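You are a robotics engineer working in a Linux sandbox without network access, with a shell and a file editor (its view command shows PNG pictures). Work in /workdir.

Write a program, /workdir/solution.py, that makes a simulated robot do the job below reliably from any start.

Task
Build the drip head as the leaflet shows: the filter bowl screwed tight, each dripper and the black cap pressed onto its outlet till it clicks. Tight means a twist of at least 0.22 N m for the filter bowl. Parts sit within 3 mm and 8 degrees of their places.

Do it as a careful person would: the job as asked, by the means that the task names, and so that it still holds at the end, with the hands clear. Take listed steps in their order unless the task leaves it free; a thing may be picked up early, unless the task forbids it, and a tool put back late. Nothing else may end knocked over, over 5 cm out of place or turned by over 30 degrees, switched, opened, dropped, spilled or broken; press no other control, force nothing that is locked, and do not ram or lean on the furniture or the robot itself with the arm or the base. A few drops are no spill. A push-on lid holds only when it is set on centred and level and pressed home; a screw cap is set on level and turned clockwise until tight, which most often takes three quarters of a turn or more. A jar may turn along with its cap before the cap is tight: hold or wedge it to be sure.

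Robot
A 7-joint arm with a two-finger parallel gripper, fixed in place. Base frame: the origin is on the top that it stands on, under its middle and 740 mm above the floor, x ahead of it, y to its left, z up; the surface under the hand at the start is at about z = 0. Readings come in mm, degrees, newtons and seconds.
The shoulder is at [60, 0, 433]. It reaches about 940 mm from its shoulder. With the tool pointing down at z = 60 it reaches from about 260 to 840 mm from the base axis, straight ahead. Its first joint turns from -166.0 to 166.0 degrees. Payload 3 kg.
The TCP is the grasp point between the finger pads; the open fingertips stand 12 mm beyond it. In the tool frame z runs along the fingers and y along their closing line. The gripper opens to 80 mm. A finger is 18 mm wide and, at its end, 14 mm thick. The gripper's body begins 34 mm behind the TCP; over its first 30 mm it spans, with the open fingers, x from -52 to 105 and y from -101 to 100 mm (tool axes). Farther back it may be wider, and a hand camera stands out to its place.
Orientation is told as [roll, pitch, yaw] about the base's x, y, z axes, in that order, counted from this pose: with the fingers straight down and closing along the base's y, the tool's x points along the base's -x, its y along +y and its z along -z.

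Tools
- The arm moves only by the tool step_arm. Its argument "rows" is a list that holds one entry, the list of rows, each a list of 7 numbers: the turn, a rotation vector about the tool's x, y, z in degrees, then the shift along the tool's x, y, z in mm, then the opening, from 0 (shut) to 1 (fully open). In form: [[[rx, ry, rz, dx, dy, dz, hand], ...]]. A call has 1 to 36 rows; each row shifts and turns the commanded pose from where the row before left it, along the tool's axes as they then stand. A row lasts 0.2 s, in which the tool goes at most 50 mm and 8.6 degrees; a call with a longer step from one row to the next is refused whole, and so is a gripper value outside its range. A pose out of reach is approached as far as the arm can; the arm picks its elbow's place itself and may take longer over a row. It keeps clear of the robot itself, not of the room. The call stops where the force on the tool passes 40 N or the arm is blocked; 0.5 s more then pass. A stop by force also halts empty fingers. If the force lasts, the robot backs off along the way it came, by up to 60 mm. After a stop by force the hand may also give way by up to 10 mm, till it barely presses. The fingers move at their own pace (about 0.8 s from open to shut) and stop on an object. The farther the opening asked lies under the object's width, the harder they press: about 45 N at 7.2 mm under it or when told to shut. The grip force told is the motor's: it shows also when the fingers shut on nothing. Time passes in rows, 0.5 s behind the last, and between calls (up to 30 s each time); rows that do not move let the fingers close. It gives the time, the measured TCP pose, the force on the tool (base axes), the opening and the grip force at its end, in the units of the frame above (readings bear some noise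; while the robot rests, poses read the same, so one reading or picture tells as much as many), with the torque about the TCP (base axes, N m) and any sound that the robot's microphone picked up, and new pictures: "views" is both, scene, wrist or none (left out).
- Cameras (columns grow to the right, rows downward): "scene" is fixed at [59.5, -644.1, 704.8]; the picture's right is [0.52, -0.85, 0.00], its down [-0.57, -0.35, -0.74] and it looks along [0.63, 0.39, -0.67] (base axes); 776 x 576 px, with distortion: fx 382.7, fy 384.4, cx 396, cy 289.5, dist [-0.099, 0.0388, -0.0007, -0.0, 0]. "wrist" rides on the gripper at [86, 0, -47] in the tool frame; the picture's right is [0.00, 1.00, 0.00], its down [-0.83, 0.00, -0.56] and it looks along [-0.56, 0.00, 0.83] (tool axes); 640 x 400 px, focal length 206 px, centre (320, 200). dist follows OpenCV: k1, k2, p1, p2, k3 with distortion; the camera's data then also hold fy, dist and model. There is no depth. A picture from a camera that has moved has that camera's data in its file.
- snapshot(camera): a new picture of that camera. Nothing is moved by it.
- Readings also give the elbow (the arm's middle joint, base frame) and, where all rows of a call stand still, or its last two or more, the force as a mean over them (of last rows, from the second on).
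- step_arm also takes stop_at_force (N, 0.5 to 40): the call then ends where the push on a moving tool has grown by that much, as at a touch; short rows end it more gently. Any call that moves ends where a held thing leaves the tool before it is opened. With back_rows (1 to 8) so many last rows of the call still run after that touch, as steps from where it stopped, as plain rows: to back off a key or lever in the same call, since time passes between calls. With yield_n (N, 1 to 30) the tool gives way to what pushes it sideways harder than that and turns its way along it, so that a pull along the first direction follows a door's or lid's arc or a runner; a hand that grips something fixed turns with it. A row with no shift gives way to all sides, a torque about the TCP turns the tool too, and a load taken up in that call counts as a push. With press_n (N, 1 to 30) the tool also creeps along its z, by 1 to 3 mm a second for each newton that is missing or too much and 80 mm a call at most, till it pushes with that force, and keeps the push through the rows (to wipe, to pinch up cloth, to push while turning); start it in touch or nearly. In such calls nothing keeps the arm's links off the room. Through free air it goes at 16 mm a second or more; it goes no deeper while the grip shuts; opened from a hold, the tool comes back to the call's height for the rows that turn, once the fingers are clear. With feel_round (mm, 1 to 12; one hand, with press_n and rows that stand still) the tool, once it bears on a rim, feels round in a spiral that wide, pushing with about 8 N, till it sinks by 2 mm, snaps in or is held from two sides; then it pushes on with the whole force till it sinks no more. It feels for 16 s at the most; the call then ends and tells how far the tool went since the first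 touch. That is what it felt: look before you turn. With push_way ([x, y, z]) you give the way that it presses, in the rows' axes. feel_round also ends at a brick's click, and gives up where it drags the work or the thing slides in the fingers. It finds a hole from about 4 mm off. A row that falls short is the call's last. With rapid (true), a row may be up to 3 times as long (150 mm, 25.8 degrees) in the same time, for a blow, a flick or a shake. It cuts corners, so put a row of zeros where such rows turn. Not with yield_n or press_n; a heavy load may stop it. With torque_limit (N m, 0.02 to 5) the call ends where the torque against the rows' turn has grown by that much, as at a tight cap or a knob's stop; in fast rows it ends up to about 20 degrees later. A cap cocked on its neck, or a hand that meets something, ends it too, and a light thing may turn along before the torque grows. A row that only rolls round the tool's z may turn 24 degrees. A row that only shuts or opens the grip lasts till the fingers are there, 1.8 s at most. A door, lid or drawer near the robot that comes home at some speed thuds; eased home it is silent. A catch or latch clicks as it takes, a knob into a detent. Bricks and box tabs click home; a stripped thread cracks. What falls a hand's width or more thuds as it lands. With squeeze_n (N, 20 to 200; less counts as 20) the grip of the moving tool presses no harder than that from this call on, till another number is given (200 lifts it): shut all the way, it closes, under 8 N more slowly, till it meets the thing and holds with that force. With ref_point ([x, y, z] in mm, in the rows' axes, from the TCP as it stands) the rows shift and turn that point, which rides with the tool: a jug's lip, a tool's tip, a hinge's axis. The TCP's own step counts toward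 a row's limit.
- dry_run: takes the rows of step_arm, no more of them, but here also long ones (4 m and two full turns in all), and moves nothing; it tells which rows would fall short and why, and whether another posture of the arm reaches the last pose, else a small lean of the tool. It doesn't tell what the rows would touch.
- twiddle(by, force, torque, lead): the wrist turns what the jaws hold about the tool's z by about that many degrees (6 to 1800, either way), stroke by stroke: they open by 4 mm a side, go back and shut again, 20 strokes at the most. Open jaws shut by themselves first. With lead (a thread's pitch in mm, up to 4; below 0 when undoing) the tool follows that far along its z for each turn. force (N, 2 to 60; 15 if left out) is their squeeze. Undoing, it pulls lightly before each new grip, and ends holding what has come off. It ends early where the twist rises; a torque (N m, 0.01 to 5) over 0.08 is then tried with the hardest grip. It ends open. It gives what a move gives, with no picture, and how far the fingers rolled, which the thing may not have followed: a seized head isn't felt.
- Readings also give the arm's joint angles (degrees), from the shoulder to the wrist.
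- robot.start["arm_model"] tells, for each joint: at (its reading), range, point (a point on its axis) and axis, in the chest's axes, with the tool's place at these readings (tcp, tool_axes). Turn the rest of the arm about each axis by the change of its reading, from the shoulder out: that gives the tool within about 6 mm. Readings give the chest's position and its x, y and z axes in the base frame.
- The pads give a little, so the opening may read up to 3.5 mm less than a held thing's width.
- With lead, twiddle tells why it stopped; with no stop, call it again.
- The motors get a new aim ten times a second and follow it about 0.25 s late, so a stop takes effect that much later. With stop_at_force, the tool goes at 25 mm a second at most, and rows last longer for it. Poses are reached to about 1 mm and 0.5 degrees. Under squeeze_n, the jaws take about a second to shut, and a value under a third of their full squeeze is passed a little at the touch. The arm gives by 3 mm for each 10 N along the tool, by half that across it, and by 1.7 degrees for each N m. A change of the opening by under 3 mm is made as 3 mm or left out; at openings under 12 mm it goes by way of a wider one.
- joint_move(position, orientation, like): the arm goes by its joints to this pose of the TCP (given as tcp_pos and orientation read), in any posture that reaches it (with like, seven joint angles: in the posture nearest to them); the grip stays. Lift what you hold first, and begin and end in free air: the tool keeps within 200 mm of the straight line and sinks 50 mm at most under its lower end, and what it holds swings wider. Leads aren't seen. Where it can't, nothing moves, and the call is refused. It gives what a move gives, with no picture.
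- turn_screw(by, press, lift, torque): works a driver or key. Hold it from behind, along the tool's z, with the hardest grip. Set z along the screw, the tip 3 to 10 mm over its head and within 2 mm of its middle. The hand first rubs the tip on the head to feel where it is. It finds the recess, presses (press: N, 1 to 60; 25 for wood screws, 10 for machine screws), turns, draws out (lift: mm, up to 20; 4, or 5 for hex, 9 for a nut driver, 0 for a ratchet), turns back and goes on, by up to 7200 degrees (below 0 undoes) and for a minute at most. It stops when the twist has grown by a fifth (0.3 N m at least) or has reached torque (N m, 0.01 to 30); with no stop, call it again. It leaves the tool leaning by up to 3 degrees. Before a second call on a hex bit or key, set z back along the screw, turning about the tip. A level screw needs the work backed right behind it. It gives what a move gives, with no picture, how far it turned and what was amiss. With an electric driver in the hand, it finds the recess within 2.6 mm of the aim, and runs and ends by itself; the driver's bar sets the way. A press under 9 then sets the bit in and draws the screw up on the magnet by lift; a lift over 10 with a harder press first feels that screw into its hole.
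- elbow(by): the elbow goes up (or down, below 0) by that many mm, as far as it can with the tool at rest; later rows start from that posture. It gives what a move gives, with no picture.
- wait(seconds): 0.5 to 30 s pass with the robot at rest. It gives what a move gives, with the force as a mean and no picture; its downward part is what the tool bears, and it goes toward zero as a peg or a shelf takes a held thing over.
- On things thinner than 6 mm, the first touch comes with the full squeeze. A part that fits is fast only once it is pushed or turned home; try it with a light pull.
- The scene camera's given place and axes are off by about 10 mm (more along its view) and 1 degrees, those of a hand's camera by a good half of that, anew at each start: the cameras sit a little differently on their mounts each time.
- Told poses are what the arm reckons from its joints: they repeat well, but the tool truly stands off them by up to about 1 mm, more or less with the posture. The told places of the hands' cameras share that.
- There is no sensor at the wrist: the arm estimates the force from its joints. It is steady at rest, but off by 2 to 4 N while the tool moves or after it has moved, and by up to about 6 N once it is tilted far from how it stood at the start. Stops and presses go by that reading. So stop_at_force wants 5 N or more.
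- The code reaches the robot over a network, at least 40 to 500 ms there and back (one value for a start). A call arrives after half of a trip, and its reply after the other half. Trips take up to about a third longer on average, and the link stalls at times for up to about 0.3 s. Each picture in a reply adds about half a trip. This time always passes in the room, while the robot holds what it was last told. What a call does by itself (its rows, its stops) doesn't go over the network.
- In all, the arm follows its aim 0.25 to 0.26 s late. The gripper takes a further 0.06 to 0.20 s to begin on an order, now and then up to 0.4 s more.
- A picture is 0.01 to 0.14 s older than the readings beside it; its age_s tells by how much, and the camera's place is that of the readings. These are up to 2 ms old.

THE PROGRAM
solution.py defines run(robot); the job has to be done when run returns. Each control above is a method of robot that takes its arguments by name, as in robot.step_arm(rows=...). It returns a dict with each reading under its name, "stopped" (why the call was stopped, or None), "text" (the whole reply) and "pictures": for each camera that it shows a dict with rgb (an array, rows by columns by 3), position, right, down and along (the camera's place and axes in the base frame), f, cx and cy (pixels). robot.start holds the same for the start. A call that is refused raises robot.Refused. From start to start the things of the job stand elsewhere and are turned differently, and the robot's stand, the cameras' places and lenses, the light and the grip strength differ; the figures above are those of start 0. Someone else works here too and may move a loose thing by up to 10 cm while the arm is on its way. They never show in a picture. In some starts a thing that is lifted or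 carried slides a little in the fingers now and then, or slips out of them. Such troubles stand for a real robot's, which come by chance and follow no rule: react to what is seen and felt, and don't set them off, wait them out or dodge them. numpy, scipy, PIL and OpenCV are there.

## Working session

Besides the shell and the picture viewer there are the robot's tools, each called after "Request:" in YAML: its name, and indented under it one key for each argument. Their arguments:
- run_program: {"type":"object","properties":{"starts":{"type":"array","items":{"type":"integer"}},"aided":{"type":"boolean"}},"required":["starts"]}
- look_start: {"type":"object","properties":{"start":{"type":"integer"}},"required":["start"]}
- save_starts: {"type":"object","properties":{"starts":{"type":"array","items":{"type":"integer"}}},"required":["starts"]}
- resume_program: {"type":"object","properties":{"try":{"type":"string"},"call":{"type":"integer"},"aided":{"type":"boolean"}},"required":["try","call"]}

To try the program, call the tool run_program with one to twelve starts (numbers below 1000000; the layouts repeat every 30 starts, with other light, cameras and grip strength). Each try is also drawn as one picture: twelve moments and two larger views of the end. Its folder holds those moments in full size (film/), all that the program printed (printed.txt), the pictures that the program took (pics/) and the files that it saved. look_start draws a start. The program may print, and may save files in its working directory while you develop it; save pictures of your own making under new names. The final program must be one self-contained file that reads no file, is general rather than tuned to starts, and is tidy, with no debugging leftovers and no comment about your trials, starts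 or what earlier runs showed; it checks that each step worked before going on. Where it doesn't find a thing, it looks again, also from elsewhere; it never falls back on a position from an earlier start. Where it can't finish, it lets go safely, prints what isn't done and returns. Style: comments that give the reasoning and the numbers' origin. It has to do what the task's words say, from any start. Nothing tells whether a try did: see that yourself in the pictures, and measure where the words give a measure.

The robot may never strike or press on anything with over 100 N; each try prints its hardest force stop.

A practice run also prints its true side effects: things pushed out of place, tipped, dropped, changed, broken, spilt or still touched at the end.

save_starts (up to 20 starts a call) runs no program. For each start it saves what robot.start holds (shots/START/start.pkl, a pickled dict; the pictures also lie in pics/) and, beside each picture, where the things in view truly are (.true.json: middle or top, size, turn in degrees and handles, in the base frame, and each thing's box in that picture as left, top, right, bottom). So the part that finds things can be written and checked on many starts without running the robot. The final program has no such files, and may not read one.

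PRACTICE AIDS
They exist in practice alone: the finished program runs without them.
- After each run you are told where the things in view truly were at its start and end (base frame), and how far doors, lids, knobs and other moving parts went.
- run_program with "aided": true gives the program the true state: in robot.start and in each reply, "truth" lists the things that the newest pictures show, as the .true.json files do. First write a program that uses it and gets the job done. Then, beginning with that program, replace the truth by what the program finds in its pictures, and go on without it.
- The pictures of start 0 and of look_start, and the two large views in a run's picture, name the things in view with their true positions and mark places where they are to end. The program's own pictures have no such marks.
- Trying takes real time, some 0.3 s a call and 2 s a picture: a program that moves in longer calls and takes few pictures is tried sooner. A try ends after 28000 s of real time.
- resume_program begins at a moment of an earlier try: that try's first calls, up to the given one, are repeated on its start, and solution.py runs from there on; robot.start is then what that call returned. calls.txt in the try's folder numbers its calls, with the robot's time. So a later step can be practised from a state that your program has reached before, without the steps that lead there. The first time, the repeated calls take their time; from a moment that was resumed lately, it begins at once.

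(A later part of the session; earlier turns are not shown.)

Request:
run_program:
  starts: [1,2,6,9,11,12,14,19,21,23,24,26]
  aided: true

```text
start 1: the program ran to its end; ended at 850 s after 544 calls; force stops 0; side effects: none; picture: runs/042_start1/film.png
truly, at the start (base frame, mm): filter screen middle [671.0, -36.0, 31.0], turned -95.0 degrees; rubber gasket middle [731.0, -1.0, 12.0], turned 95.0 degrees; filter bowl middle [548.0, 29.0, 27.0], turned 175.0 degrees; blue dripper middle [696.0, 348.0, 10.0], turned 151.0 degrees; red dripper middle [742.0, 108.0, 10.0], turned 160.0 degrees; blanking cap middle [641.0, 233.0, 10.0], turned -173.0 degrees; yellow dripper middle [732.0, 434.0, 10.0], turned -132.0 degrees; red dripper middle [646.0, 432.0, 10.0], turned -134.0 degrees; green dripper middle [626.0, 164.0, 10.0], turned 106.0 degrees; leaflet middle [354.0, 214.0, 133.0], turned 102.0 degrees; leaflet middle [265.0, 738.0, 133.0], turned 95.0 degrees
truly, at the end (base frame, mm): rubber gasket middle [529.0, 125.0, 38.0], turned 85.0 degrees; filter bowl middle [528.0, 125.0, 75.0], turned 121.0 degrees; blue dripper middle [521.0, 200.0, 51.0], turned 6.0 degrees; red dripper middle [507.0, 351.0, 51.0], turned 11.0 degrees; blanking cap middle [514.0, 275.0, 46.0], turned -168.0 degrees; yellow dripper middle [510.0, 313.0, 51.0], turned 117.0 degrees; red dripper middle [518.0, 238.0, 51.0], turned 133.0 degrees; green dripper middle [503.0, 389.0, 51.0], turned 51.0 degrees; leaflet middle [354.0, 214.0, 133.0], turned 102.0 degrees; long axle sleeve middle [608.0, 550.0, 19.0], turned 95.0 degrees; short collar middle [602.0, 614.0, 6.0], turned 95.0 degrees; nylon sheave middle [682.0, 572.0, 8.0], turned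 95.0 degrees; leaflet middle [265.0, 738.0, 133.0], turned 95.0 degrees
T: the blue part has moved
DONE
calls 544 clock 849.9 cpu 42

start 2: the program ran to its end; ended at 1108 s after 552 calls; force stops 0; side effects: none; picture: runs/042_start2/film.png
truly, at the start (base frame, mm): filter screen middle [686.0, 80.0, 31.0], turned 118.0 degrees; rubber gasket middle [836.0, -84.0, 12.0], turned 94.0 degrees; filter bowl middle [685.0, -44.0, 27.0], turned -1.0 degrees; blue dripper middle [709.0, 319.0, 10.0], turned 10.0 degrees; red dripper middle [775.0, 147.0, 10.0], turned 131.0 degrees; blanking cap middle [836.0, 69.0, 10.0], turned 98.0 degrees; yellow dripper middle [827.0, 133.0, 10.0], turned 119.0 degrees; red dripper middle [765.0, 278.0, 10.0], turned 16.0 degrees; green dripper middle [826.0, -12.0, 10.0], turned -73.0 degrees; leaflet middle [426.0, 86.0, 133.0], turned 74.0 degrees
truly, at the end (base frame, mm): rubber gasket middle [637.0, 48.0, 38.0], turned 97.0 degrees; filter bowl middle [636.0, 48.0, 75.0], turned -55.0 degrees; blue dripper middle [631.0, 122.0, 51.0], turned -66.0 degrees; red dripper middle [621.0, 274.0, 51.0], turned -123.0 degrees; blanking cap middle [626.0, 198.0, 46.0], turned 87.0 degrees; yellow dripper middle [624.0, 236.0, 51.0], turned 139.0 degrees; red dripper middle [629.0, 160.0, 51.0], turned -72.0 degrees; green dripper middle [618.0, 312.0, 51.0], turned -111.0 degrees; long axle sleeve middle [728.0, 470.0, 19.0], turned 94.0 degrees; short collar middle [723.0, 535.0, 6.0], turned 94.0 degrees; nylon sheave middle [802.0, 490.0, 8.0], turned 94.0 degrees; leaflet middle [426.0, 86.0, 133.0], turned 74.0 degrees; short collar middle [720.0, 590.0, 6.0], turned 94.0 degrees; nylon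 sheave middle [795.0, 580.0, 8.0], turned 94.0 degrees; leaflet middle [390.0, 667.0, 133.0], turned 94.0 degrees; cap nut middle [794.0, 675.0, 11.0], turned 94.0 degrees
DONE
calls 552 clock 1107.9 cpu 42

start 6: the program ran to its end; ended at 921 s after 646 calls; force stops 0; side effects: none; picture: runs/042_start6/film.png
truly, at the start (base frame, mm): filter screen middle [851.0, -104.0, 31.0], turned -59.0 degrees; rubber gasket middle [823.0, -39.0, 12.0], turned 93.0 degrees; filter bowl middle [703.0, 132.0, 27.0], turned -137.0 degrees; blue dripper middle [721.0, 250.0, 10.0], turned 121.0 degrees; red dripper middle [663.0, 378.0, 10.0], turned -44.0 degrees; blanking cap middle [743.0, 320.0, 10.0], turned 77.0 degrees; yellow dripper middle [715.0, 368.0, 10.0], turned 109.0 degrees; red dripper middle [783.0, 64.0, 10.0], turned -64.0 degrees; green dripper middle [806.0, 267.0, 10.0], turned -56.0 degrees; leaflet middle [426.0, 225.0, 133.0], turned 93.0 degrees
truly, at the end (base frame, mm): rubber gasket middle [626.0, 94.0, 38.0], turned 96.0 degrees; filter bowl middle [625.0, 94.0, 75.0], turned 97.0 degrees; blue dripper middle [621.0, 169.0, 51.0], turned -136.0 degrees; red dripper middle [619.0, 207.0, 51.0], turned 66.0 degrees; blanking cap middle [616.0, 245.0, 46.0], turned 80.0 degrees; yellow dripper middle [614.0, 283.0, 51.0], turned 105.0 degrees; red dripper middle [612.0, 321.0, 51.0], turned -103.0 degrees; green dripper middle [683.0, -95.0, 15.0], turned -12.0 degrees; leaflet middle [426.0, 225.0, 133.0], turned 93.0 degrees
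T: a move ended early: None
T: a move ended early: the held thing left the tool; the commanded pose is now the measured o
T: a move ended early: the held thing left the tool; the commanded pose is now the measured o
.py", line 1427, in run
    self.read(self.robot.step_arm(rows=[rows[start:start + 36]], **options))
              ~~~~~~~~~~~~~~~~~~~^^^^^^^^^^^^^^^^^^^^^^^^^^^^^^^^^^^^^^^^^^
  File "solution.py", line 1914, in call
    o=getattr(s.r,name)(**kw)
           ~~~~~~~~~~~~^^
Refused: row 1 steps farther than a row can; nothing moved

calls 646 clock 920.9 cpu 52

start 9: the program ran to its end; ended at 1209 s after 732 calls; force stops 0; side effects: none; picture: runs/042_start9/film.png
truly, at the start (base frame, mm): filter screen middle [771.0, -82.0, 31.0], turned -50.0 degrees; rubber gasket middle [761.0, -144.0, 12.0], turned 86.0 degrees; filter bowl middle [646.0, -139.0, 27.0], turned -34.0 degrees; blue dripper middle [655.0, 296.0, 10.0], turned -3.0 degrees; red dripper middle [669.0, 199.0, 10.0], turned 138.0 degrees; blanking cap middle [737.0, 289.0, 10.0], turned -146.0 degrees; yellow dripper middle [638.0, 86.0, 10.0], turned 113.0 degrees; red dripper middle [723.0, -58.0, 10.0], turned -141.0 degrees; green dripper middle [707.0, 132.0, 10.0], turned -97.0 degrees; leaflet middle [405.0, 80.0, 133.0], turned 80.0 degrees
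truly, at the end (base frame, mm): rubber gasket middle [582.0, 14.0, 38.0], turned 67.0 degrees; filter bowl middle [581.0, 14.0, 75.0], turned 104.0 degrees; blue dripper middle [587.0, 88.0, 51.0], turned -100.0 degrees; red dripper middle [589.0, 126.0, 51.0], turned 101.0 degrees; blanking cap middle [592.0, 164.0, 46.0], turned -150.0 degrees; yellow dripper middle [595.0, 202.0, 51.0], turned 25.0 degrees; red dripper middle [597.0, 240.0, 51.0], turned 60.0 degrees; green dripper middle [600.0, 278.0, 51.0], turned -58.0 degrees; long axle sleeve middle [730.0, 419.0, 19.0], turned 86.0 degrees; leaflet middle [401.0, 81.0, 133.0], turned 80.0 degrees; short collar middle [734.0, 484.0, 6.0], turned 86.0 degrees; nylon sheave middle [806.0, 429.0, 8.0], turned 86.0 degrees; short collar middle [738.0, 539.0, 6.0], turned 86.0 degrees; nylon sheave middle [812.0, 519.0, 8.0], turned 86.0 degrees; leaflet middle [422.0, 661.0, 133.0], turned 86.0 degrees; cap nut middle [824.0, 613.0, 11.0], turned 86.0 degrees
T: a move ended early: None
T: the red part does not go onto its place
T: the hand met something over the green part
T: the hand met something over the green part
DONE
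calls 732 clock 1208.6 cpu 48

start 11: the program ran to its end; ended at 978 s after 607 calls; force stops 0; side effects: none; picture: runs/042_start11/film.png
truly, at the start (base frame, mm): filter screen middle [536.0, 386.0, 31.0], turned -178.0 degrees; rubber gasket middle [646.0, 444.0, 12.0], turned 133.0 degrees; filter bowl middle [443.0, 557.0, 27.0], turned 84.0 degrees; blue dripper middle [263.0, 683.0, 10.0], turned 4.0 degrees; red dripper middle [245.0, 741.0, 10.0], turned 83.0 degrees; blanking cap middle [312.0, 744.0, 10.0], turned 162.0 degrees; yellow dripper middle [385.0, 687.0, 10.0], turned -55.0 degrees; red dripper middle [365.0, 624.0, 10.0], turned 37.0 degrees; green dripper middle [461.0, 434.0, 10.0], turned 3.0 degrees; leaflet middle [200.0, 356.0, 133.0], turned 130.0 degrees
truly, at the end (base frame, mm): rubber gasket middle [408.0, 419.0, 38.0], turned 132.0 degrees; filter bowl middle [409.0, 419.0, 75.0], turned -20.0 degrees; blue dripper middle [357.0, 473.0, 51.0], turned 7.0 degrees; red dripper middle [331.0, 501.0, 51.0], turned 7.0 degrees; yellow dripper middle [379.0, 663.0, 10.0], turned 110.0 degrees; red dripper middle [443.0, 529.0, 15.0], turned 114.0 degrees; green dripper middle [461.0, 434.0, 10.0], turned 3.0 degrees; long axle sleeve middle [211.0, 803.0, 19.0], turned 133.0 degrees; nylon sheave middle [255.0, 865.0, 8.0], turned 133.0 degrees; short collar middle [166.0, 850.0, 6.0], turned 133.0 degrees; leaflet middle [200.0, 356.0, 133.0], turned 130.0 degrees; nylon sheave middle [193.0, 931.0, 8.0], turned 133.0 degrees; short collar middle [129.0, 890.0, 6.0], turned 133.0 degrees
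T: the hand met something over the yellow part
T: the hand met something over the yellow part
T: the hand met something over the yellow part
T: the yellow part has moved
T: the hand met something over the yellow part
FAIL the hand met something over the yellow part
calls 607 clock 977.7 cpu 54

start 12: the program ran to its end; ended at 872 s after 559 calls; force stops 0; side effects: none; picture: runs/042_start12/film.png
truly, at the start (base frame, mm): filter screen middle [620.0, 33.0, 31.0], turned 140.0 degrees; rubber gasket middle [748.0, -118.0, 12.0], turned 78.0 degrees; filter bowl middle [717.0, -24.0, 27.0], turned 73.0 degrees; blue dripper middle [671.0, 124.0, 10.0], turned 94.0 degrees; red dripper middle [640.0, -129.0, 10.0], turned 174.0 degrees; blanking cap middle [676.0, 172.0, 10.0], turned 32.0 degrees; yellow dripper middle [720.0, 66.0, 10.0], turned -9.0 degrees; red dripper middle [747.0, 387.0, 10.0], turned 15.0 degrees; green dripper middle [575.0, -120.0, 10.0], turned -130.0 degrees; leaflet middle [356.0, 58.0, 133.0], turned 84.0 degrees; long axle sleeve middle [709.0, 439.0, 19.0], turned 87.0 degrees; short collar middle [713.0, 504.0, 6.0], turned 87.0 degrees; ignition lead boot middle [162.0, 206.0, 7.0], turned 87.0 degrees
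truly, at the end (base frame, mm): rubber gasket middle [566.0, 32.0, 38.0], turned 74.0 degrees; filter bowl middle [565.0, 32.0, 75.0], turned -165.0 degrees; blue dripper middle [570.0, 107.0, 51.0], turned 87.0 degrees; red dripper middle [578.0, 258.0, 51.0], turned -138.0 degrees; blanking cap middle [574.0, 182.0, 46.0], turned 14.0 degrees; yellow dripper middle [576.0, 220.0, 51.0], turned -94.0 degrees; red dripper middle [572.0, 145.0, 51.0], turned -68.0 degrees; green dripper middle [581.0, 296.0, 51.0], turned 11.0 degrees; long axle sleeve middle [709.0, 439.0, 19.0], turned 87.0 degrees; short collar middle [713.0, 504.0, 6.0], turned 87.0 degrees; nylon sheave middle [785.0, 450.0, 8.0], turned 87.0 degrees; leaflet middle [356.0, 58.0, 133.0], turned 84.0 degrees; short collar middle [716.0, 559.0, 6.0], turned 87.0 degrees; nylon sheave middle [790.0, 539.0, 8.0], turned 87.0 degrees; leaflet middle [399.0, 678.0, 133.0], turned 87.0 degrees
T: a move ended early: the held thing left the tool; the commanded pose is now the measured o
DONE
calls 559 clock 871.4 cpu 38

start 14: the program ran to its end; ended at 544 s after 331 calls; force stops 0; side effects: none; picture: runs/042_start14/film.png
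truly, at the start (base frame, mm): filter screen middle [719.0, -21.0, 31.0], turned -67.0 degrees; rubber gasket middle [777.0, -93.0, 12.0], turned 91.0 degrees; filter bowl middle [652.0, 273.0, 27.0], turned -124.0 degrees; blue dripper middle [575.0, 419.0, 10.0], turned -133.0 degrees; red dripper middle [827.0, 18.0, 10.0], turned 150.0 degrees; blanking cap middle [633.0, 177.0, 10.0], turned 1.0 degrees; yellow dripper middle [640.0, 58.0, 10.0], turned 63.0 degrees; red dripper middle [660.0, 108.0, 10.0], turned 129.0 degrees; green dripper middle [678.0, -161.0, 10.0], turned 61.0 degrees
truly, at the end (base frame, mm): filter bowl middle [584.0, 45.0, 75.0], turned -60.0 degrees; blue dripper middle [582.0, 120.0, 51.0], turned -93.0 degrees; blanking cap middle [633.0, 177.0, 10.0], turned 1.0 degrees; yellow dripper middle [640.0, 58.0, 10.0], turned 63.0 degrees; red dripper middle [729.0, 254.0, 10.0], turned -69.0 degrees; green dripper middle [678.0, -161.0, 10.0], turned 61.0 degrees; long axle sleeve middle [694.0, 462.0, 19.0], turned 91.0 degrees; nylon sheave middle [769.0, 479.0, 8.0], turned 91.0 degrees; short collar middle [692.0, 527.0, 6.0], turned 91.0 degrees; leaflet middle [366.0, 116.0, 133.0], turned 80.0 degrees; nylon sheave middle [766.0, 569.0, 8.0], turned 91.0 degrees; short collar middle [691.0, 582.0, 6.0], turned 91.0 degrees
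T: the hand met something over the blue part
T: a move ended early: the held thing left the tool; the commanded pose is now the measured o
T: the blue part is not in the grip
T: a move ended early: the held thing left the tool; the commanded pose is now the measured o
.py", line 1427, in run
    self.read(self.robot.step_arm(rows=[rows[start:start + 36]], **options))
              ~~~~~~~~~~~~~~~~~~~^^^^^^^^^^^^^^^^^^^^^^^^^^^^^^^^^^^^^^^^^^
  File "solution.py", line 1914, in call
    o=getattr(s.r,name)(**kw)
           ~~~~~~~~~~~~^^
Refused: row 1 steps farther than a row can; nothing moved

calls 331 clock 543.6 cpu 28

start 19: the program ran to its end; ended at 1142 s after 702 calls; force stops 0; side effects: none; picture: runs/042_start19/film.png
truly, at the start (base frame, mm): filter screen middle [612.0, -114.0, 31.0], turned -103.0 degrees; rubber gasket middle [808.0, -151.0, 12.0], turned 86.0 degrees; filter bowl middle [788.0, 26.0, 27.0], turned -41.0 degrees; blue dripper middle [679.0, 132.0, 10.0], turned -16.0 degrees; red dripper middle [583.0, 381.0, 10.0], turned 178.0 degrees; blanking cap middle [696.0, -7.0, 10.0], turned 141.0 degrees; yellow dripper middle [725.0, 282.0, 10.0], turned -16.0 degrees; red dripper middle [704.0, 78.0, 10.0], turned 53.0 degrees; green dripper middle [751.0, 143.0, 10.0], turned 103.0 degrees; leaflet middle [469.0, 655.0, 133.0], turned 86.0 degrees; long axle sleeve middle [777.0, 413.0, 19.0], turned 86.0 degrees; short collar middle [781.0, 477.0, 6.0], turned 86.0 degrees; ignition lead boot middle [256.0, 614.0, 7.0], turned 86.0 degrees; short collar middle [785.0, 532.0, 6.0], turned 86.0 degrees; leaflet middle [420.0, 86.0, 133.0], turned 73.0 degrees
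truly, at the end (base frame, mm): rubber gasket middle [629.0, 7.0, 38.0], turned 82.0 degrees; filter bowl middle [628.0, 7.0, 75.0], turned 107.0 degrees; blue dripper middle [633.0, 82.0, 51.0], turned -113.0 degrees; red dripper middle [636.0, 120.0, 51.0], turned -79.0 degrees; blanking cap middle [639.0, 158.0, 46.0], turned -176.0 degrees; yellow dripper middle [641.0, 195.0, 51.0], turned -88.0 degrees; red dripper middle [644.0, 233.0, 51.0], turned -165.0 degrees; green dripper middle [647.0, 271.0, 51.0], turned -61.0 degrees; long axle sleeve middle [777.0, 413.0, 19.0], turned 86.0 degrees; short collar middle [781.0, 477.0, 6.0], turned 86.0 degrees; leaflet middle [420.0, 86.0, 133.0], turned 73.0 degrees; nylon sheave middle [853.0, 422.0, 8.0], turned 86.0 degrees; short collar middle [785.0, 532.0, 6.0], turned 86.0 degrees; nylon sheave middle [859.0, 512.0, 8.0], turned 86.0 degrees; leaflet middle [469.0, 655.0, 133.0], turned 86.0 degrees; cap nut middle [870.0, 607.0, 11.0], turned 86.0 degrees
T: a move ended early: None
T: the hand met something over the yellow part
T: a move ended early: the held thing left the tool; the commanded pose is now the measured o
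DONE
calls 702 clock 1141.9 cpu 51

start 21: the program ran to its end; ended at 848 s after 552 calls; force stops 0; side effects: none; picture: runs/042_start21/film.png
truly, at the start (base frame, mm): filter screen middle [559.0, -141.0, 31.0], turned -163.0 degrees; rubber gasket middle [741.0, -104.0, 12.0], turned 89.0 degrees; filter bowl middle [556.0, -49.0, 27.0], turned 174.0 degrees; blue dripper middle [669.0, -61.0, 10.0], turned 86.0 degrees; red dripper middle [640.0, 396.0, 10.0], turned 179.0 degrees; blanking cap middle [607.0, 36.0, 10.0], turned 23.0 degrees; yellow dripper middle [710.0, 136.0, 10.0], turned -62.0 degrees; red dripper middle [798.0, 92.0, 10.0], turned 16.0 degrees; green dripper middle [739.0, 36.0, 10.0], turned 116.0 degrees; leaflet middle [331.0, 81.0, 133.0], turned 81.0 degrees; long axle sleeve middle [680.0, 457.0, 19.0], turned 89.0 degrees; short collar middle [681.0, 522.0, 6.0], turned 89.0 degrees; nylon sheave middle [755.0, 470.0, 8.0], turned 89.0 degrees
truly, at the end (base frame, mm): filter bowl middle [554.0, 44.0, 75.0], turned -76.0 degrees; blue dripper middle [555.0, 119.0, 51.0], turned -121.0 degrees; red dripper middle [555.0, 156.0, 51.0], turned 12.0 degrees; blanking cap middle [556.0, 194.0, 46.0], turned 14.0 degrees; yellow dripper middle [557.0, 232.0, 51.0], turned -41.0 degrees; red dripper middle [557.0, 270.0, 51.0], turned 30.0 degrees; green dripper middle [558.0, 308.0, 51.0], turned 25.0 degrees; long axle sleeve middle [680.0, 457.0, 19.0], turned 89.0 degrees; short collar middle [681.0, 522.0, 6.0], turned 89.0 degrees; nylon sheave middle [755.0, 470.0, 8.0], turned 89.0 degrees; leaflet middle [331.0, 81.0, 133.0], turned 81.0 degrees; short collar middle [682.0, 577.0, 6.0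], turned 89.0 degrees; nylon sheave middle [757.0, 560.0, 8.0], turned 89.0 degrees; leaflet middle [360.0, 682.0, 133.0], turned 89.0 degrees; cap nut middle [763.0, 655.0, 11.0], turned 89.0 degrees; cap nut middle [704.0, 686.0, 11.0], turned 89.0 degrees
DONE
calls 552 clock 848.4 cpu 41

start 23: the program ran to its end; ended at 903 s after 558 calls; force stops 0; side effects: none; picture: runs/042_start23/film.png
truly, at the start (base frame, mm): filter screen middle [702.0, -21.0, 31.0], turned -136.0 degrees; rubber gasket middle [775.0, -1.0, 12.0], turned 92.0 degrees; filter bowl middle [772.0, 360.0, 27.0], turned -11.0 degrees; blue dripper middle [735.0, 241.0, 10.0], turned 177.0 degrees; red dripper middle [563.0, -11.0, 10.0], turned 112.0 degrees; blanking cap middle [672.0, 304.0, 10.0], turned 19.0 degrees; yellow dripper middle [671.0, 116.0, 10.0], turned -157.0 degrees; red dripper middle [665.0, 343.0, 10.0], turned 6.0 degrees; green dripper middle [810.0, 132.0, 10.0], turned 16.0 degrees; leaflet middle [392.0, 225.0, 133.0], turned 95.0 degrees; ignition lead boot middle [159.0, 267.0, 7.0], turned 92.0 degrees; ignition lead boot middle [162.0, 207.0, 7.0], turned 92.0 degrees
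truly, at the end (base frame, mm): filter bowl middle [578.0, 135.0, 75.0], turned 139.0 degrees; blue dripper middle [575.0, 210.0, 51.0], turned 93.0 degrees; red dripper middle [573.0, 248.0, 51.0], turned -136.0 degrees; blanking cap middle [572.0, 286.0, 46.0], turned 36.0 degrees; yellow dripper middle [570.0, 324.0, 51.0], turned -149.0 degrees; red dripper middle [569.0, 362.0, 51.0], turned 67.0 degrees; green dripper middle [567.0, 400.0, 51.0], turned -20.0 degrees; long axle sleeve middle [680.0, 555.0, 19.0], turned 92.0 degrees; leaflet middle [392.0, 225.0, 133.0], turned 95.0 degrees; short collar middle [677.0, 620.0, 6.0], turned 92.0 degrees; nylon sheave middle [754.0, 573.0, 8.0], turned 92.0 degrees; short collar middle [675.0, 675.0, 6.0], turned 92.0 degrees; nylon sheave middle [751.0, 663.0, 8.0], turned 92.0 degrees; leaflet middle [347.0, 761.0, 133.0], turned 92.0 degrees; cap nut middle [751.0, 758.0, 11.0], turned 92.0 degrees; cap nut middle [690.0, 786.0, 11.0], turned 92.0 degrees
DONE
calls 558 clock 902.6 cpu 39

start 24: the program ran to its end; ended at 850 s after 575 calls; force stops 1, the hardest at 52 N; side effects: none; picture: runs/042_start24/film.png
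truly, at the start (base frame, mm): filter screen middle [640.0, 334.0, 31.0], turned -59.0 degrees; rubber gasket middle [757.0, 43.0, 12.0], turned 97.0 degrees; filter bowl middle [729.0, 119.0, 27.0], turned -42.0 degrees; blue dripper middle [743.0, 369.0, 10.0], turned 113.0 degrees; red dripper middle [675.0, 421.0, 10.0], turned 79.0 degrees; blanking cap middle [648.0, 275.0, 10.0], turned 115.0 degrees; yellow dripper middle [543.0, 516.0, 10.0], turned 20.0 degrees; red dripper middle [594.0, 419.0, 10.0], turned -144.0 degrees; green dripper middle [678.0, 544.0, 10.0], turned 160.0 degrees; leaflet middle [393.0, 260.0, 133.0], turned 101.0 degrees; long axle sleeve middle [624.0, 592.0, 19.0], turned 97.0 degrees
truly, at the end (base frame, mm): blue dripper middle [543.0, 240.0, 51.0], turned 90.0 degrees; red dripper middle [539.0, 278.0, 51.0], turned -15.0 degrees; blanking cap middle [535.0, 316.0, 46.0], turned 123.0 degrees; yellow dripper middle [530.0, 353.0, 51.0], turned -20.0 degrees; red dripper middle [526.0, 391.0, 51.0], turned -135.0 degrees; green dripper middle [521.0, 429.0, 51.0], turned 60.0 degrees; leaflet middle [393.0, 260.0, 133.0], turned 101.0 degrees; long axle sleeve middle [624.0, 592.0, 19.0], turned 97.0 degrees; short collar middle [616.0, 656.0, 6.0], turned 97.0 degrees; nylon sheave middle [696.0, 615.0, 8.0], turned 97.0 degrees; short collar middle [610.0, 711.0, 6.0], turned 97.0 degrees; nylon sheave middle [686.0, 705.0, 8.0], turned 97.0 degrees; leaflet middle [277.0, 773.0, 133.0], turned 97.0 degrees; cap nut middle [680.0, 800.0, 11.0], turned 97.0 degrees; cap nut middle [617.0, 822.0, 11.0], turned 97.0 degrees
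T: a move ended early: stopped in row 3: the force on the tool passed its limit at 52 N (the 
DONE
calls 575 clock 849.9 cpu 38

start 26: the program ran to its end; ended at 839 s after 576 calls; force stops 0; side effects: none; picture: runs/042_start26/film.png
truly, at the start (base frame, mm): filter screen middle [714.0, -95.0, 31.0], turned -123.0 degrees; rubber gasket middle [800.0, -61.0, 12.0], turned 96.0 degrees; filter bowl middle [644.0, 327.0, 27.0], turned -34.0 degrees; blue dripper middle [665.0, 213.0, 10.0], turned 109.0 degrees; red dripper middle [743.0, -157.0, 10.0], turned 143.0 degrees; blanking cap middle [745.0, 294.0, 10.0], turned 14.0 degrees; yellow dripper middle [697.0, 426.0, 10.0], turned 77.0 degrees; red dripper middle [730.0, 354.0, 10.0], turned -162.0 degrees; green dripper middle [791.0, 413.0, 10.0], turned 40.0 degrees; leaflet middle [391.0, 58.0, 133.0], turned 82.0 degrees
truly, at the end (base frame, mm): rubber gasket middle [595.0, 62.0, 38.0], turned 102.0 degrees; filter bowl middle [595.0, 62.0, 75.0], turned -115.0 degrees; blue dripper middle [586.0, 136.0, 51.0], turned 60.0 degrees; red dripper middle [569.0, 287.0, 51.0], turned -139.0 degrees; blanking cap middle [578.0, 212.0, 46.0], turned 4.0 degrees; yellow dripper middle [574.0, 250.0, 51.0], turned -146.0 degrees; red dripper middle [582.0, 174.0, 51.0], turned 82.0 degrees; green dripper middle [791.0, 413.0, 10.0], turned 40.0 degrees; long axle sleeve middle [668.0, 488.0, 19.0], turned 96.0 degrees; nylon sheave middle [741.0, 511.0, 8.0], turned 96.0 degrees; short collar middle [661.0, 552.0, 6.0], turned 96.0 degrees; nylon sheave middle [731.0, 600.0, 8.0], turned 96.0 degrees; short collar middle [654.0, 607.0, 6.0], turned 96.0 degrees;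 cap nut middle [725.0, 695.0, 11.0], turned 96.0 degrees; cap nut middle [662.0, 718.0, 11.0], turned 96.0 degrees; divider disc middle [697.0, 813.0, 12.0], turned 96.0 degrees
T: a move ended early: the held thing left the tool; the commanded pose is now the measured o
T: no way to take the green part
T: no way to take the green part
T: no way to take the green part
T: no way to take the green part
FAIL no way to take the green part
calls 576 clock 838.7 cpu 45
```

```bash
cd /workdir && ls && wc -l src/*.py && cat src/a_head.py src/f_arm.py
```

```text
dev
pics
runs
shots
solution.py
src
start0
  186 src/a_head.py
  339 src/b_vision.py
  200 src/c_parts.py
  305 src/d_world.py
  352 src/e_plan.py
  100 src/f_arm.py
  418 src/g_job.py
 1900 total
"""Builds the drip head shown on its leaflet, with the hand camera as the only eye.

1. Find the manifold from above, and calibrate the hand camera on it from several sides.
2. Read from the leaflet which colour goes on which outlet.
3. Fit gasket, screen, bowl and the six outlet parts in the leaflet's order. A part that lies on its
   side is first stood up on a free spot: taken with the hand tilted one way, set down tilted the other.

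Every grasp, set-down and path is chosen among many candidates by checking a model of the whole arm
against a model of the bench. Lengths are in mm, angles in degrees, forces in N. The sizes of the
things were measured by fitting their outlines in calibrated pictures, those of the hand by touch.
"""
import itertools
from contextlib import suppress
from dataclasses import dataclass

import cv2
import numpy as np
from scipy import ndimage
from scipy.spatial.transform import Rotation

UP = np.array([0.0, 0.0, 1.0])

# The manifold in its own frame: origin on the bench under the neck, x along the outlets, y to the leaflet.
PLATE = ((-65, -35, 0), (295, 35, 6))
BAR = ((0, -15, 0), (286, 15, 36))
INLET = ((-62, -9, 6), (-30, 9, 31))
BOLTS = [(x, y) for x in (-55, 285) for y in (-25, 25)]
DECK = 36.0                                     # top of the bar and of the shoulder round the neck
SHOULDER_R = 31.0
NECK_R, NECK_BORE, NECK_TOP = 22.0, 16.6, 49.5
PITCH = 3.0                                     # of the neck's thread
PEG_R, PEG_TOP = 8.4, 48.0
OUTLETS = 75.0 + 38.0 * np.arange(6)
BARB_R, BARB_TOP = 3.4, 47.3
SIGN_BOARD = ((135, 308, 0), (900, 350, 405))   # stands on the same bench, behind the leaflets
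LABEL_Y, LABEL_Z, LABEL_HALF = -25.7, 6.5, 8.0

# A leaflet is a sheet that leans back on a card stand.
SHEET_HALF, SHEET_LENGTH, SHEET_LEAN, STAND_DEPTH = 210.0, 304.0, 30.0, 193.0

# A part is a stack of cylinders (radius, from, to), counted from the face that meets the manifold.
DRIPPER = ((10.0, 0.0, 20.0), (2.9, 20.0, 29.0))
SHAPES = {
    "gasket": ((28.0, 0.0, 4.0),),
    "screen": ((13.0, 0.0, 62.0),),
    "bowl": ((27.8, 0.0, 24.0), (25.0, 24.0, 66.0), (22.5, 66.0, 70.0)),
    "black": ((10.0, 0.0, 20.0),),
    "blue": DRIPPER, "red": DRIPPER, "yellow": DRIPPER, "green": DRIPPER,
}
KIT = {"bowl": 1, "gasket": 1, "blue": 1, "green": 1, "red": 2, "yellow": 1, "screen": 1, "black": 1}
GASKET_BORE, SCREEN_BORE = 23.0, 9.0
REST_TOP = 10.0                                 # the gasket waits on two wooden rails this high,
RAILS = [((-35, y - 4, 0), (35, y + 4, REST_TOP - 1)) for y in (-18, 18)] + [((-5, -14, 0), (5, 14, 5))]

# Hue (middle, half width) and least saturation. The wood has hue 37 and saturation 0.3 to 0.45.
WOOD = (1.16, 1.02, 0.82)                       # its red, green and blue when the paper is white
COLOURS = {
    "red": (1, 14, 0.50), "gasket": (19, 11, 0.55), "yellow": (49, 9, 0.60),
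    "green": (125, 35, 0.30), "bowl": (182, 20, 0.35), "blue": (224, 18, 0.45),
}

# The hand camera's nominal place and axes (right, down, along) in the tool frame.
CAMERA_PLACE = np.array([86.3, 0.0, -46.7])
CAMERA_AXES = np.array([[0, 1, 0], [-0.827, 0, -0.5622], [-0.5622, 0, 0.827]]).T
FINGERTIP = 12.5


class Trouble(Exception):
    """A step did not work out; the caller looks again and tries anew."""


# ---------------------------------------------------------------------------------------------- geometry

def unit(v):
    return v / (np.linalg.norm(v, axis=-1, keepdims=True) + 1e-12)


def wrap(angle):
    return (angle + 180.0) % 360.0 - 180.0


def heading(angle):
    a = np.radians(angle)
    return np.stack([np.cos(a), np.sin(a), np.zeros_like(a)], axis=-1)


def bearing(v):
    return np.degrees(np.arctan2(v[..., 1], v[..., 0]))


def grid(*ranges):
    return np.array(list(itertools.product(*ranges)), float).reshape(-1, len(ranges))


def tool_axes(pose):
    """Axes of poses [x, y, z, yaw, tilt]. The camera looks towards `yaw`; `tilt` turns the hand about
    the fingers' closing line, and above 0 it raises the camera and leans the wrist towards `yaw`."""
    pose = np.asarray(pose, float)
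    ahead, tilt = heading(pose[..., 3]), np.radians(pose[..., 4])[..., None]
    x = -ahead * np.cos(tilt) + UP * np.sin(tilt)
    z = -ahead * np.sin(tilt) - UP * np.cos(tilt)
    return np.stack([x, np.cross(z, x), z], axis=-1)


def pose_of(tcp, axes):
    return np.array([*tcp, wrap(bearing(axes[:, 1]) - 90), np.degrees(np.arcsin(axes[2, 0]))])


def pose_change(start, goal):
    change = goal - start
    change[..., 3] = wrap(change[..., 3])
    return change


def raised(pose, by):
    return pose + np.array([0, 0, by, 0, 0])


class Frame:
    """A level frame on the bench."""

    def __init__(self, x, y, yaw, z=0.0):
        self.origin, self.yaw = np.array([x, y, z], float), float(yaw)
        self.axes = np.column_stack([heading(self.yaw), heading(self.yaw + 90.0), UP])

    def to_base(self, points):
        return np.asarray(points, float) @ self.axes.T + self.origin

    def to_local(self, points):
        return (points - self.origin) @ self.axes


@dataclass(eq=False)
class Part:
    kind: str
    foot: np.ndarray        # middle of the face that meets the manifold
    axis: np.ndarray        # points up once the part is fitted
    match: float = 1.0      # how well the picture agreed with the shape, 0 to 1
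    clarity: float = 0.0    # how well that picture could tell, 0 to 1

    @property
    def shape(self):
        return SHAPES[self.kind]

    @property
    def middle(self):
        return self.foot + self.axis * self.grip_length / 2

    @property
    def grip_length(self):
        """Length of the thick stretch, without a dripper's nozzle."""
        return max(top for radius, _, top in self.shape if radius > 5)

    @property
    def upright(self):
        return self.axis[2] > 0.95

    def rims(self, count=20):
        """Points round both ends of each cylinder."""
        ring = circle(self.axis, count)
        return [np.vstack([self.foot + self.axis * h + ring * radius for h in ends])
                for radius, *ends in self.shape]


def circle(axis, count):
    first = unit(np.cross(axis, [0.6, 0.64, 0.48]))
    a = np.arange(count)[:, None] * 2 * np.pi / count
    return np.cos(a) * first + np.sin(a) * np.cross(axis, first)


def box_corners(low, high):
    return grid(*zip(low, high))


def finger_blocks(gap):
    """Corners of each finger's tip and of its slanting shank, in the tool frame."""
    tip = box_corners((-9, 0, -9), (9, 14, FINGERTIP))
    shank = np.vstack([grid((-9, 9), (4, 16), (-9,)), grid((-10.5, 10.5), (0, 27), (-42,))])
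    return [(block + [0, gap / 2, 0]) * [1, side, 1] for side in (-1, 1) for block in (tip, shank)]


def sheet_points(leaflet, across, up):
    """Points of a leaflet's face. Its frame has x along the sheet's foot and y to the back."""
    lean = np.radians(SHEET_LEAN)
    across, up = np.broadcast_arrays(np.asarray(across, float), np.asarray(up, float))
    return leaflet.to_base(np.stack([across, up * np.sin(lean), 2 + up * np.cos(lean)], axis=-1))


# ------------------------------------------------------------------------------------------------ motion

STILL = [0.0] * 6
GIVE = 0.3      # mm that the arm gives for each newton along the tool


class Arm:
    """Moves the tool through poses [x, y, z, yaw, tilt]. `pose` is the one that is read; `aim` is the one that is
    commanded, from which rows count. Only short moves go by rows: in long ones the elbow would drift."""

    def __init__(self, robot):
        self.robot = robot
        self.opening, self.snaps = 80.0, 0
        self.read(robot.start)
        self.aim_at(self.pose[:3], self.axes)

    def read(self, reply):
        self.reply, self.gap = reply, reply["finger_gap"]
        self.axes = Rotation.from_euler("xyz", reply["orientation"], degrees=True).as_matrix() * [-1, 1, -1]
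        self.pose, self.joints = pose_of(reply["tcp_pos"], self.axes), np.array(reply["joint angles"], float)
        self.snaps += "snap" in reply["text"].partition("heard:")[2]
        if reply["stopped"]:
            self.aim_at(self.pose[:3], self.axes)

    def aim_at(self, tcp, axes):
        self.aim, self.aim_axes = pose_of(tcp, axes), axes

    def rows(self, goal, step):
        """Rows of at most `step` mm and 7 degrees."""
        change = pose_change(self.aim, goal)
        count = int(max(np.linalg.norm(change[:3]) / step, abs(change[3:]).sum() / 7)) + 1
        axes = [self.aim_axes, *tool_axes(np.linspace(self.aim, self.aim + change, count + 1)[1:])]
        return [[*Rotation.from_matrix(before.T @ after).as_rotvec(degrees=True), *(change[:3] / count @ before)]
                for before, after in zip(axes, axes[1:])]

    def run(self, rows, **options):
        """Tells whether something stopped the rows."""
        rows = [[float(value) for value in (*row, self.opening / 80)] for row in rows]
        for start in range(0, len(rows), 36):
            for row in rows[start:start + 36]:
                turn = Rotation.from_rotvec(row[:3], degrees=True).as_matrix()
                self.aim_at(self.aim[:3] + self.aim_axes @ row[3:6], self.aim_axes @ turn)
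            self.read(self.robot.step_arm(rows=[rows[start:start + 36]], **options))
            if self.reply["stopped"]:
                return True
        return False

    def move(self, goal):
        """A move through free air; anything that cuts it short is trouble. The arm lags by 0.25 s."""
        self.run(self.rows(goal, 40.0) + [STILL] * 2)
        self.check_arrival(goal[:3])

    def follow(self, route):
        for joints, tcp, axes in zip(route, *link_frames(route)[-1]):
            orientation = Rotation.from_matrix(axes * [-1, 1, -1]).as_euler("xyz", degrees=True)
            try:
                reply = self.robot.joint_move(position=tcp.tolist(), orientation=orientation.tolist(), like=joints.tolist())
                self.aim_at(tcp, axes)
                self.read(reply)
            except self.robot.Refused as refusal:
                self.robot.say("REFUSED", refusal, tcp.round(), orientation.round(), joints.round())
                self.move(pose_of(tcp, axes))
            self.check_arrival(tcp)

    def check_arrival(self, tcp):
        if self.reply["stopped"] or np.linalg.norm(self.pose[:3] - tcp) > 10:
            raise Trouble(f"a move ended early: {self.reply['stopped']}")

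    def over(self, by):
        """The pose straight above or below the tool."""
        return raised(self.aim, self.pose[2] - self.aim[2] + by)

    def lift(self, by):
        self.run(self.rows(self.over(by), 25.0) + [STILL])

    def feel(self, goal, force, step):
        """Moves slowly towards `goal`; tells whether something stopped it."""
        return self.run(self.rows(goal, step), stop_at_force=force)

    def push(self, height, force):
        """Pushes down till the TCP bears with `force` at or above `height`. The arm's give is the spring:
        unlike a force control, it does not lunge when the thing yields."""
        goal = raised(self.aim, height - force * GIVE - self.aim[2])
        self.run(self.rows(goal, 0.8) + [STILL] * 2, stop_at_force=force)

    def seek_hole(self):
        self.run([STILL] * 2, press_n=8.0, push_way=(-self.axes[2]).tolist(), feel_round=3.0)
        self.aim_at(self.pose[:3], self.axes)

    def screw(self, angle, step, torque):
        """Rolls clockwise along the bowl's thread, bearing on it with about 2 N; tells whether the twist ended it."""
        count = max(round(abs(angle) / step), 1)
        rows = [[0, 0, 0, 0, 0, 2 * GIVE]] + [[0, 0, angle / count, 0, 0, angle / count / 360 * PITCH]] * count
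        return self.run(rows + [STILL], torque_limit=torque)

    def grip(self, opening, **options):
        self.opening = float(np.clip(opening, 0, 80))
        self.run([STILL], **options)
```

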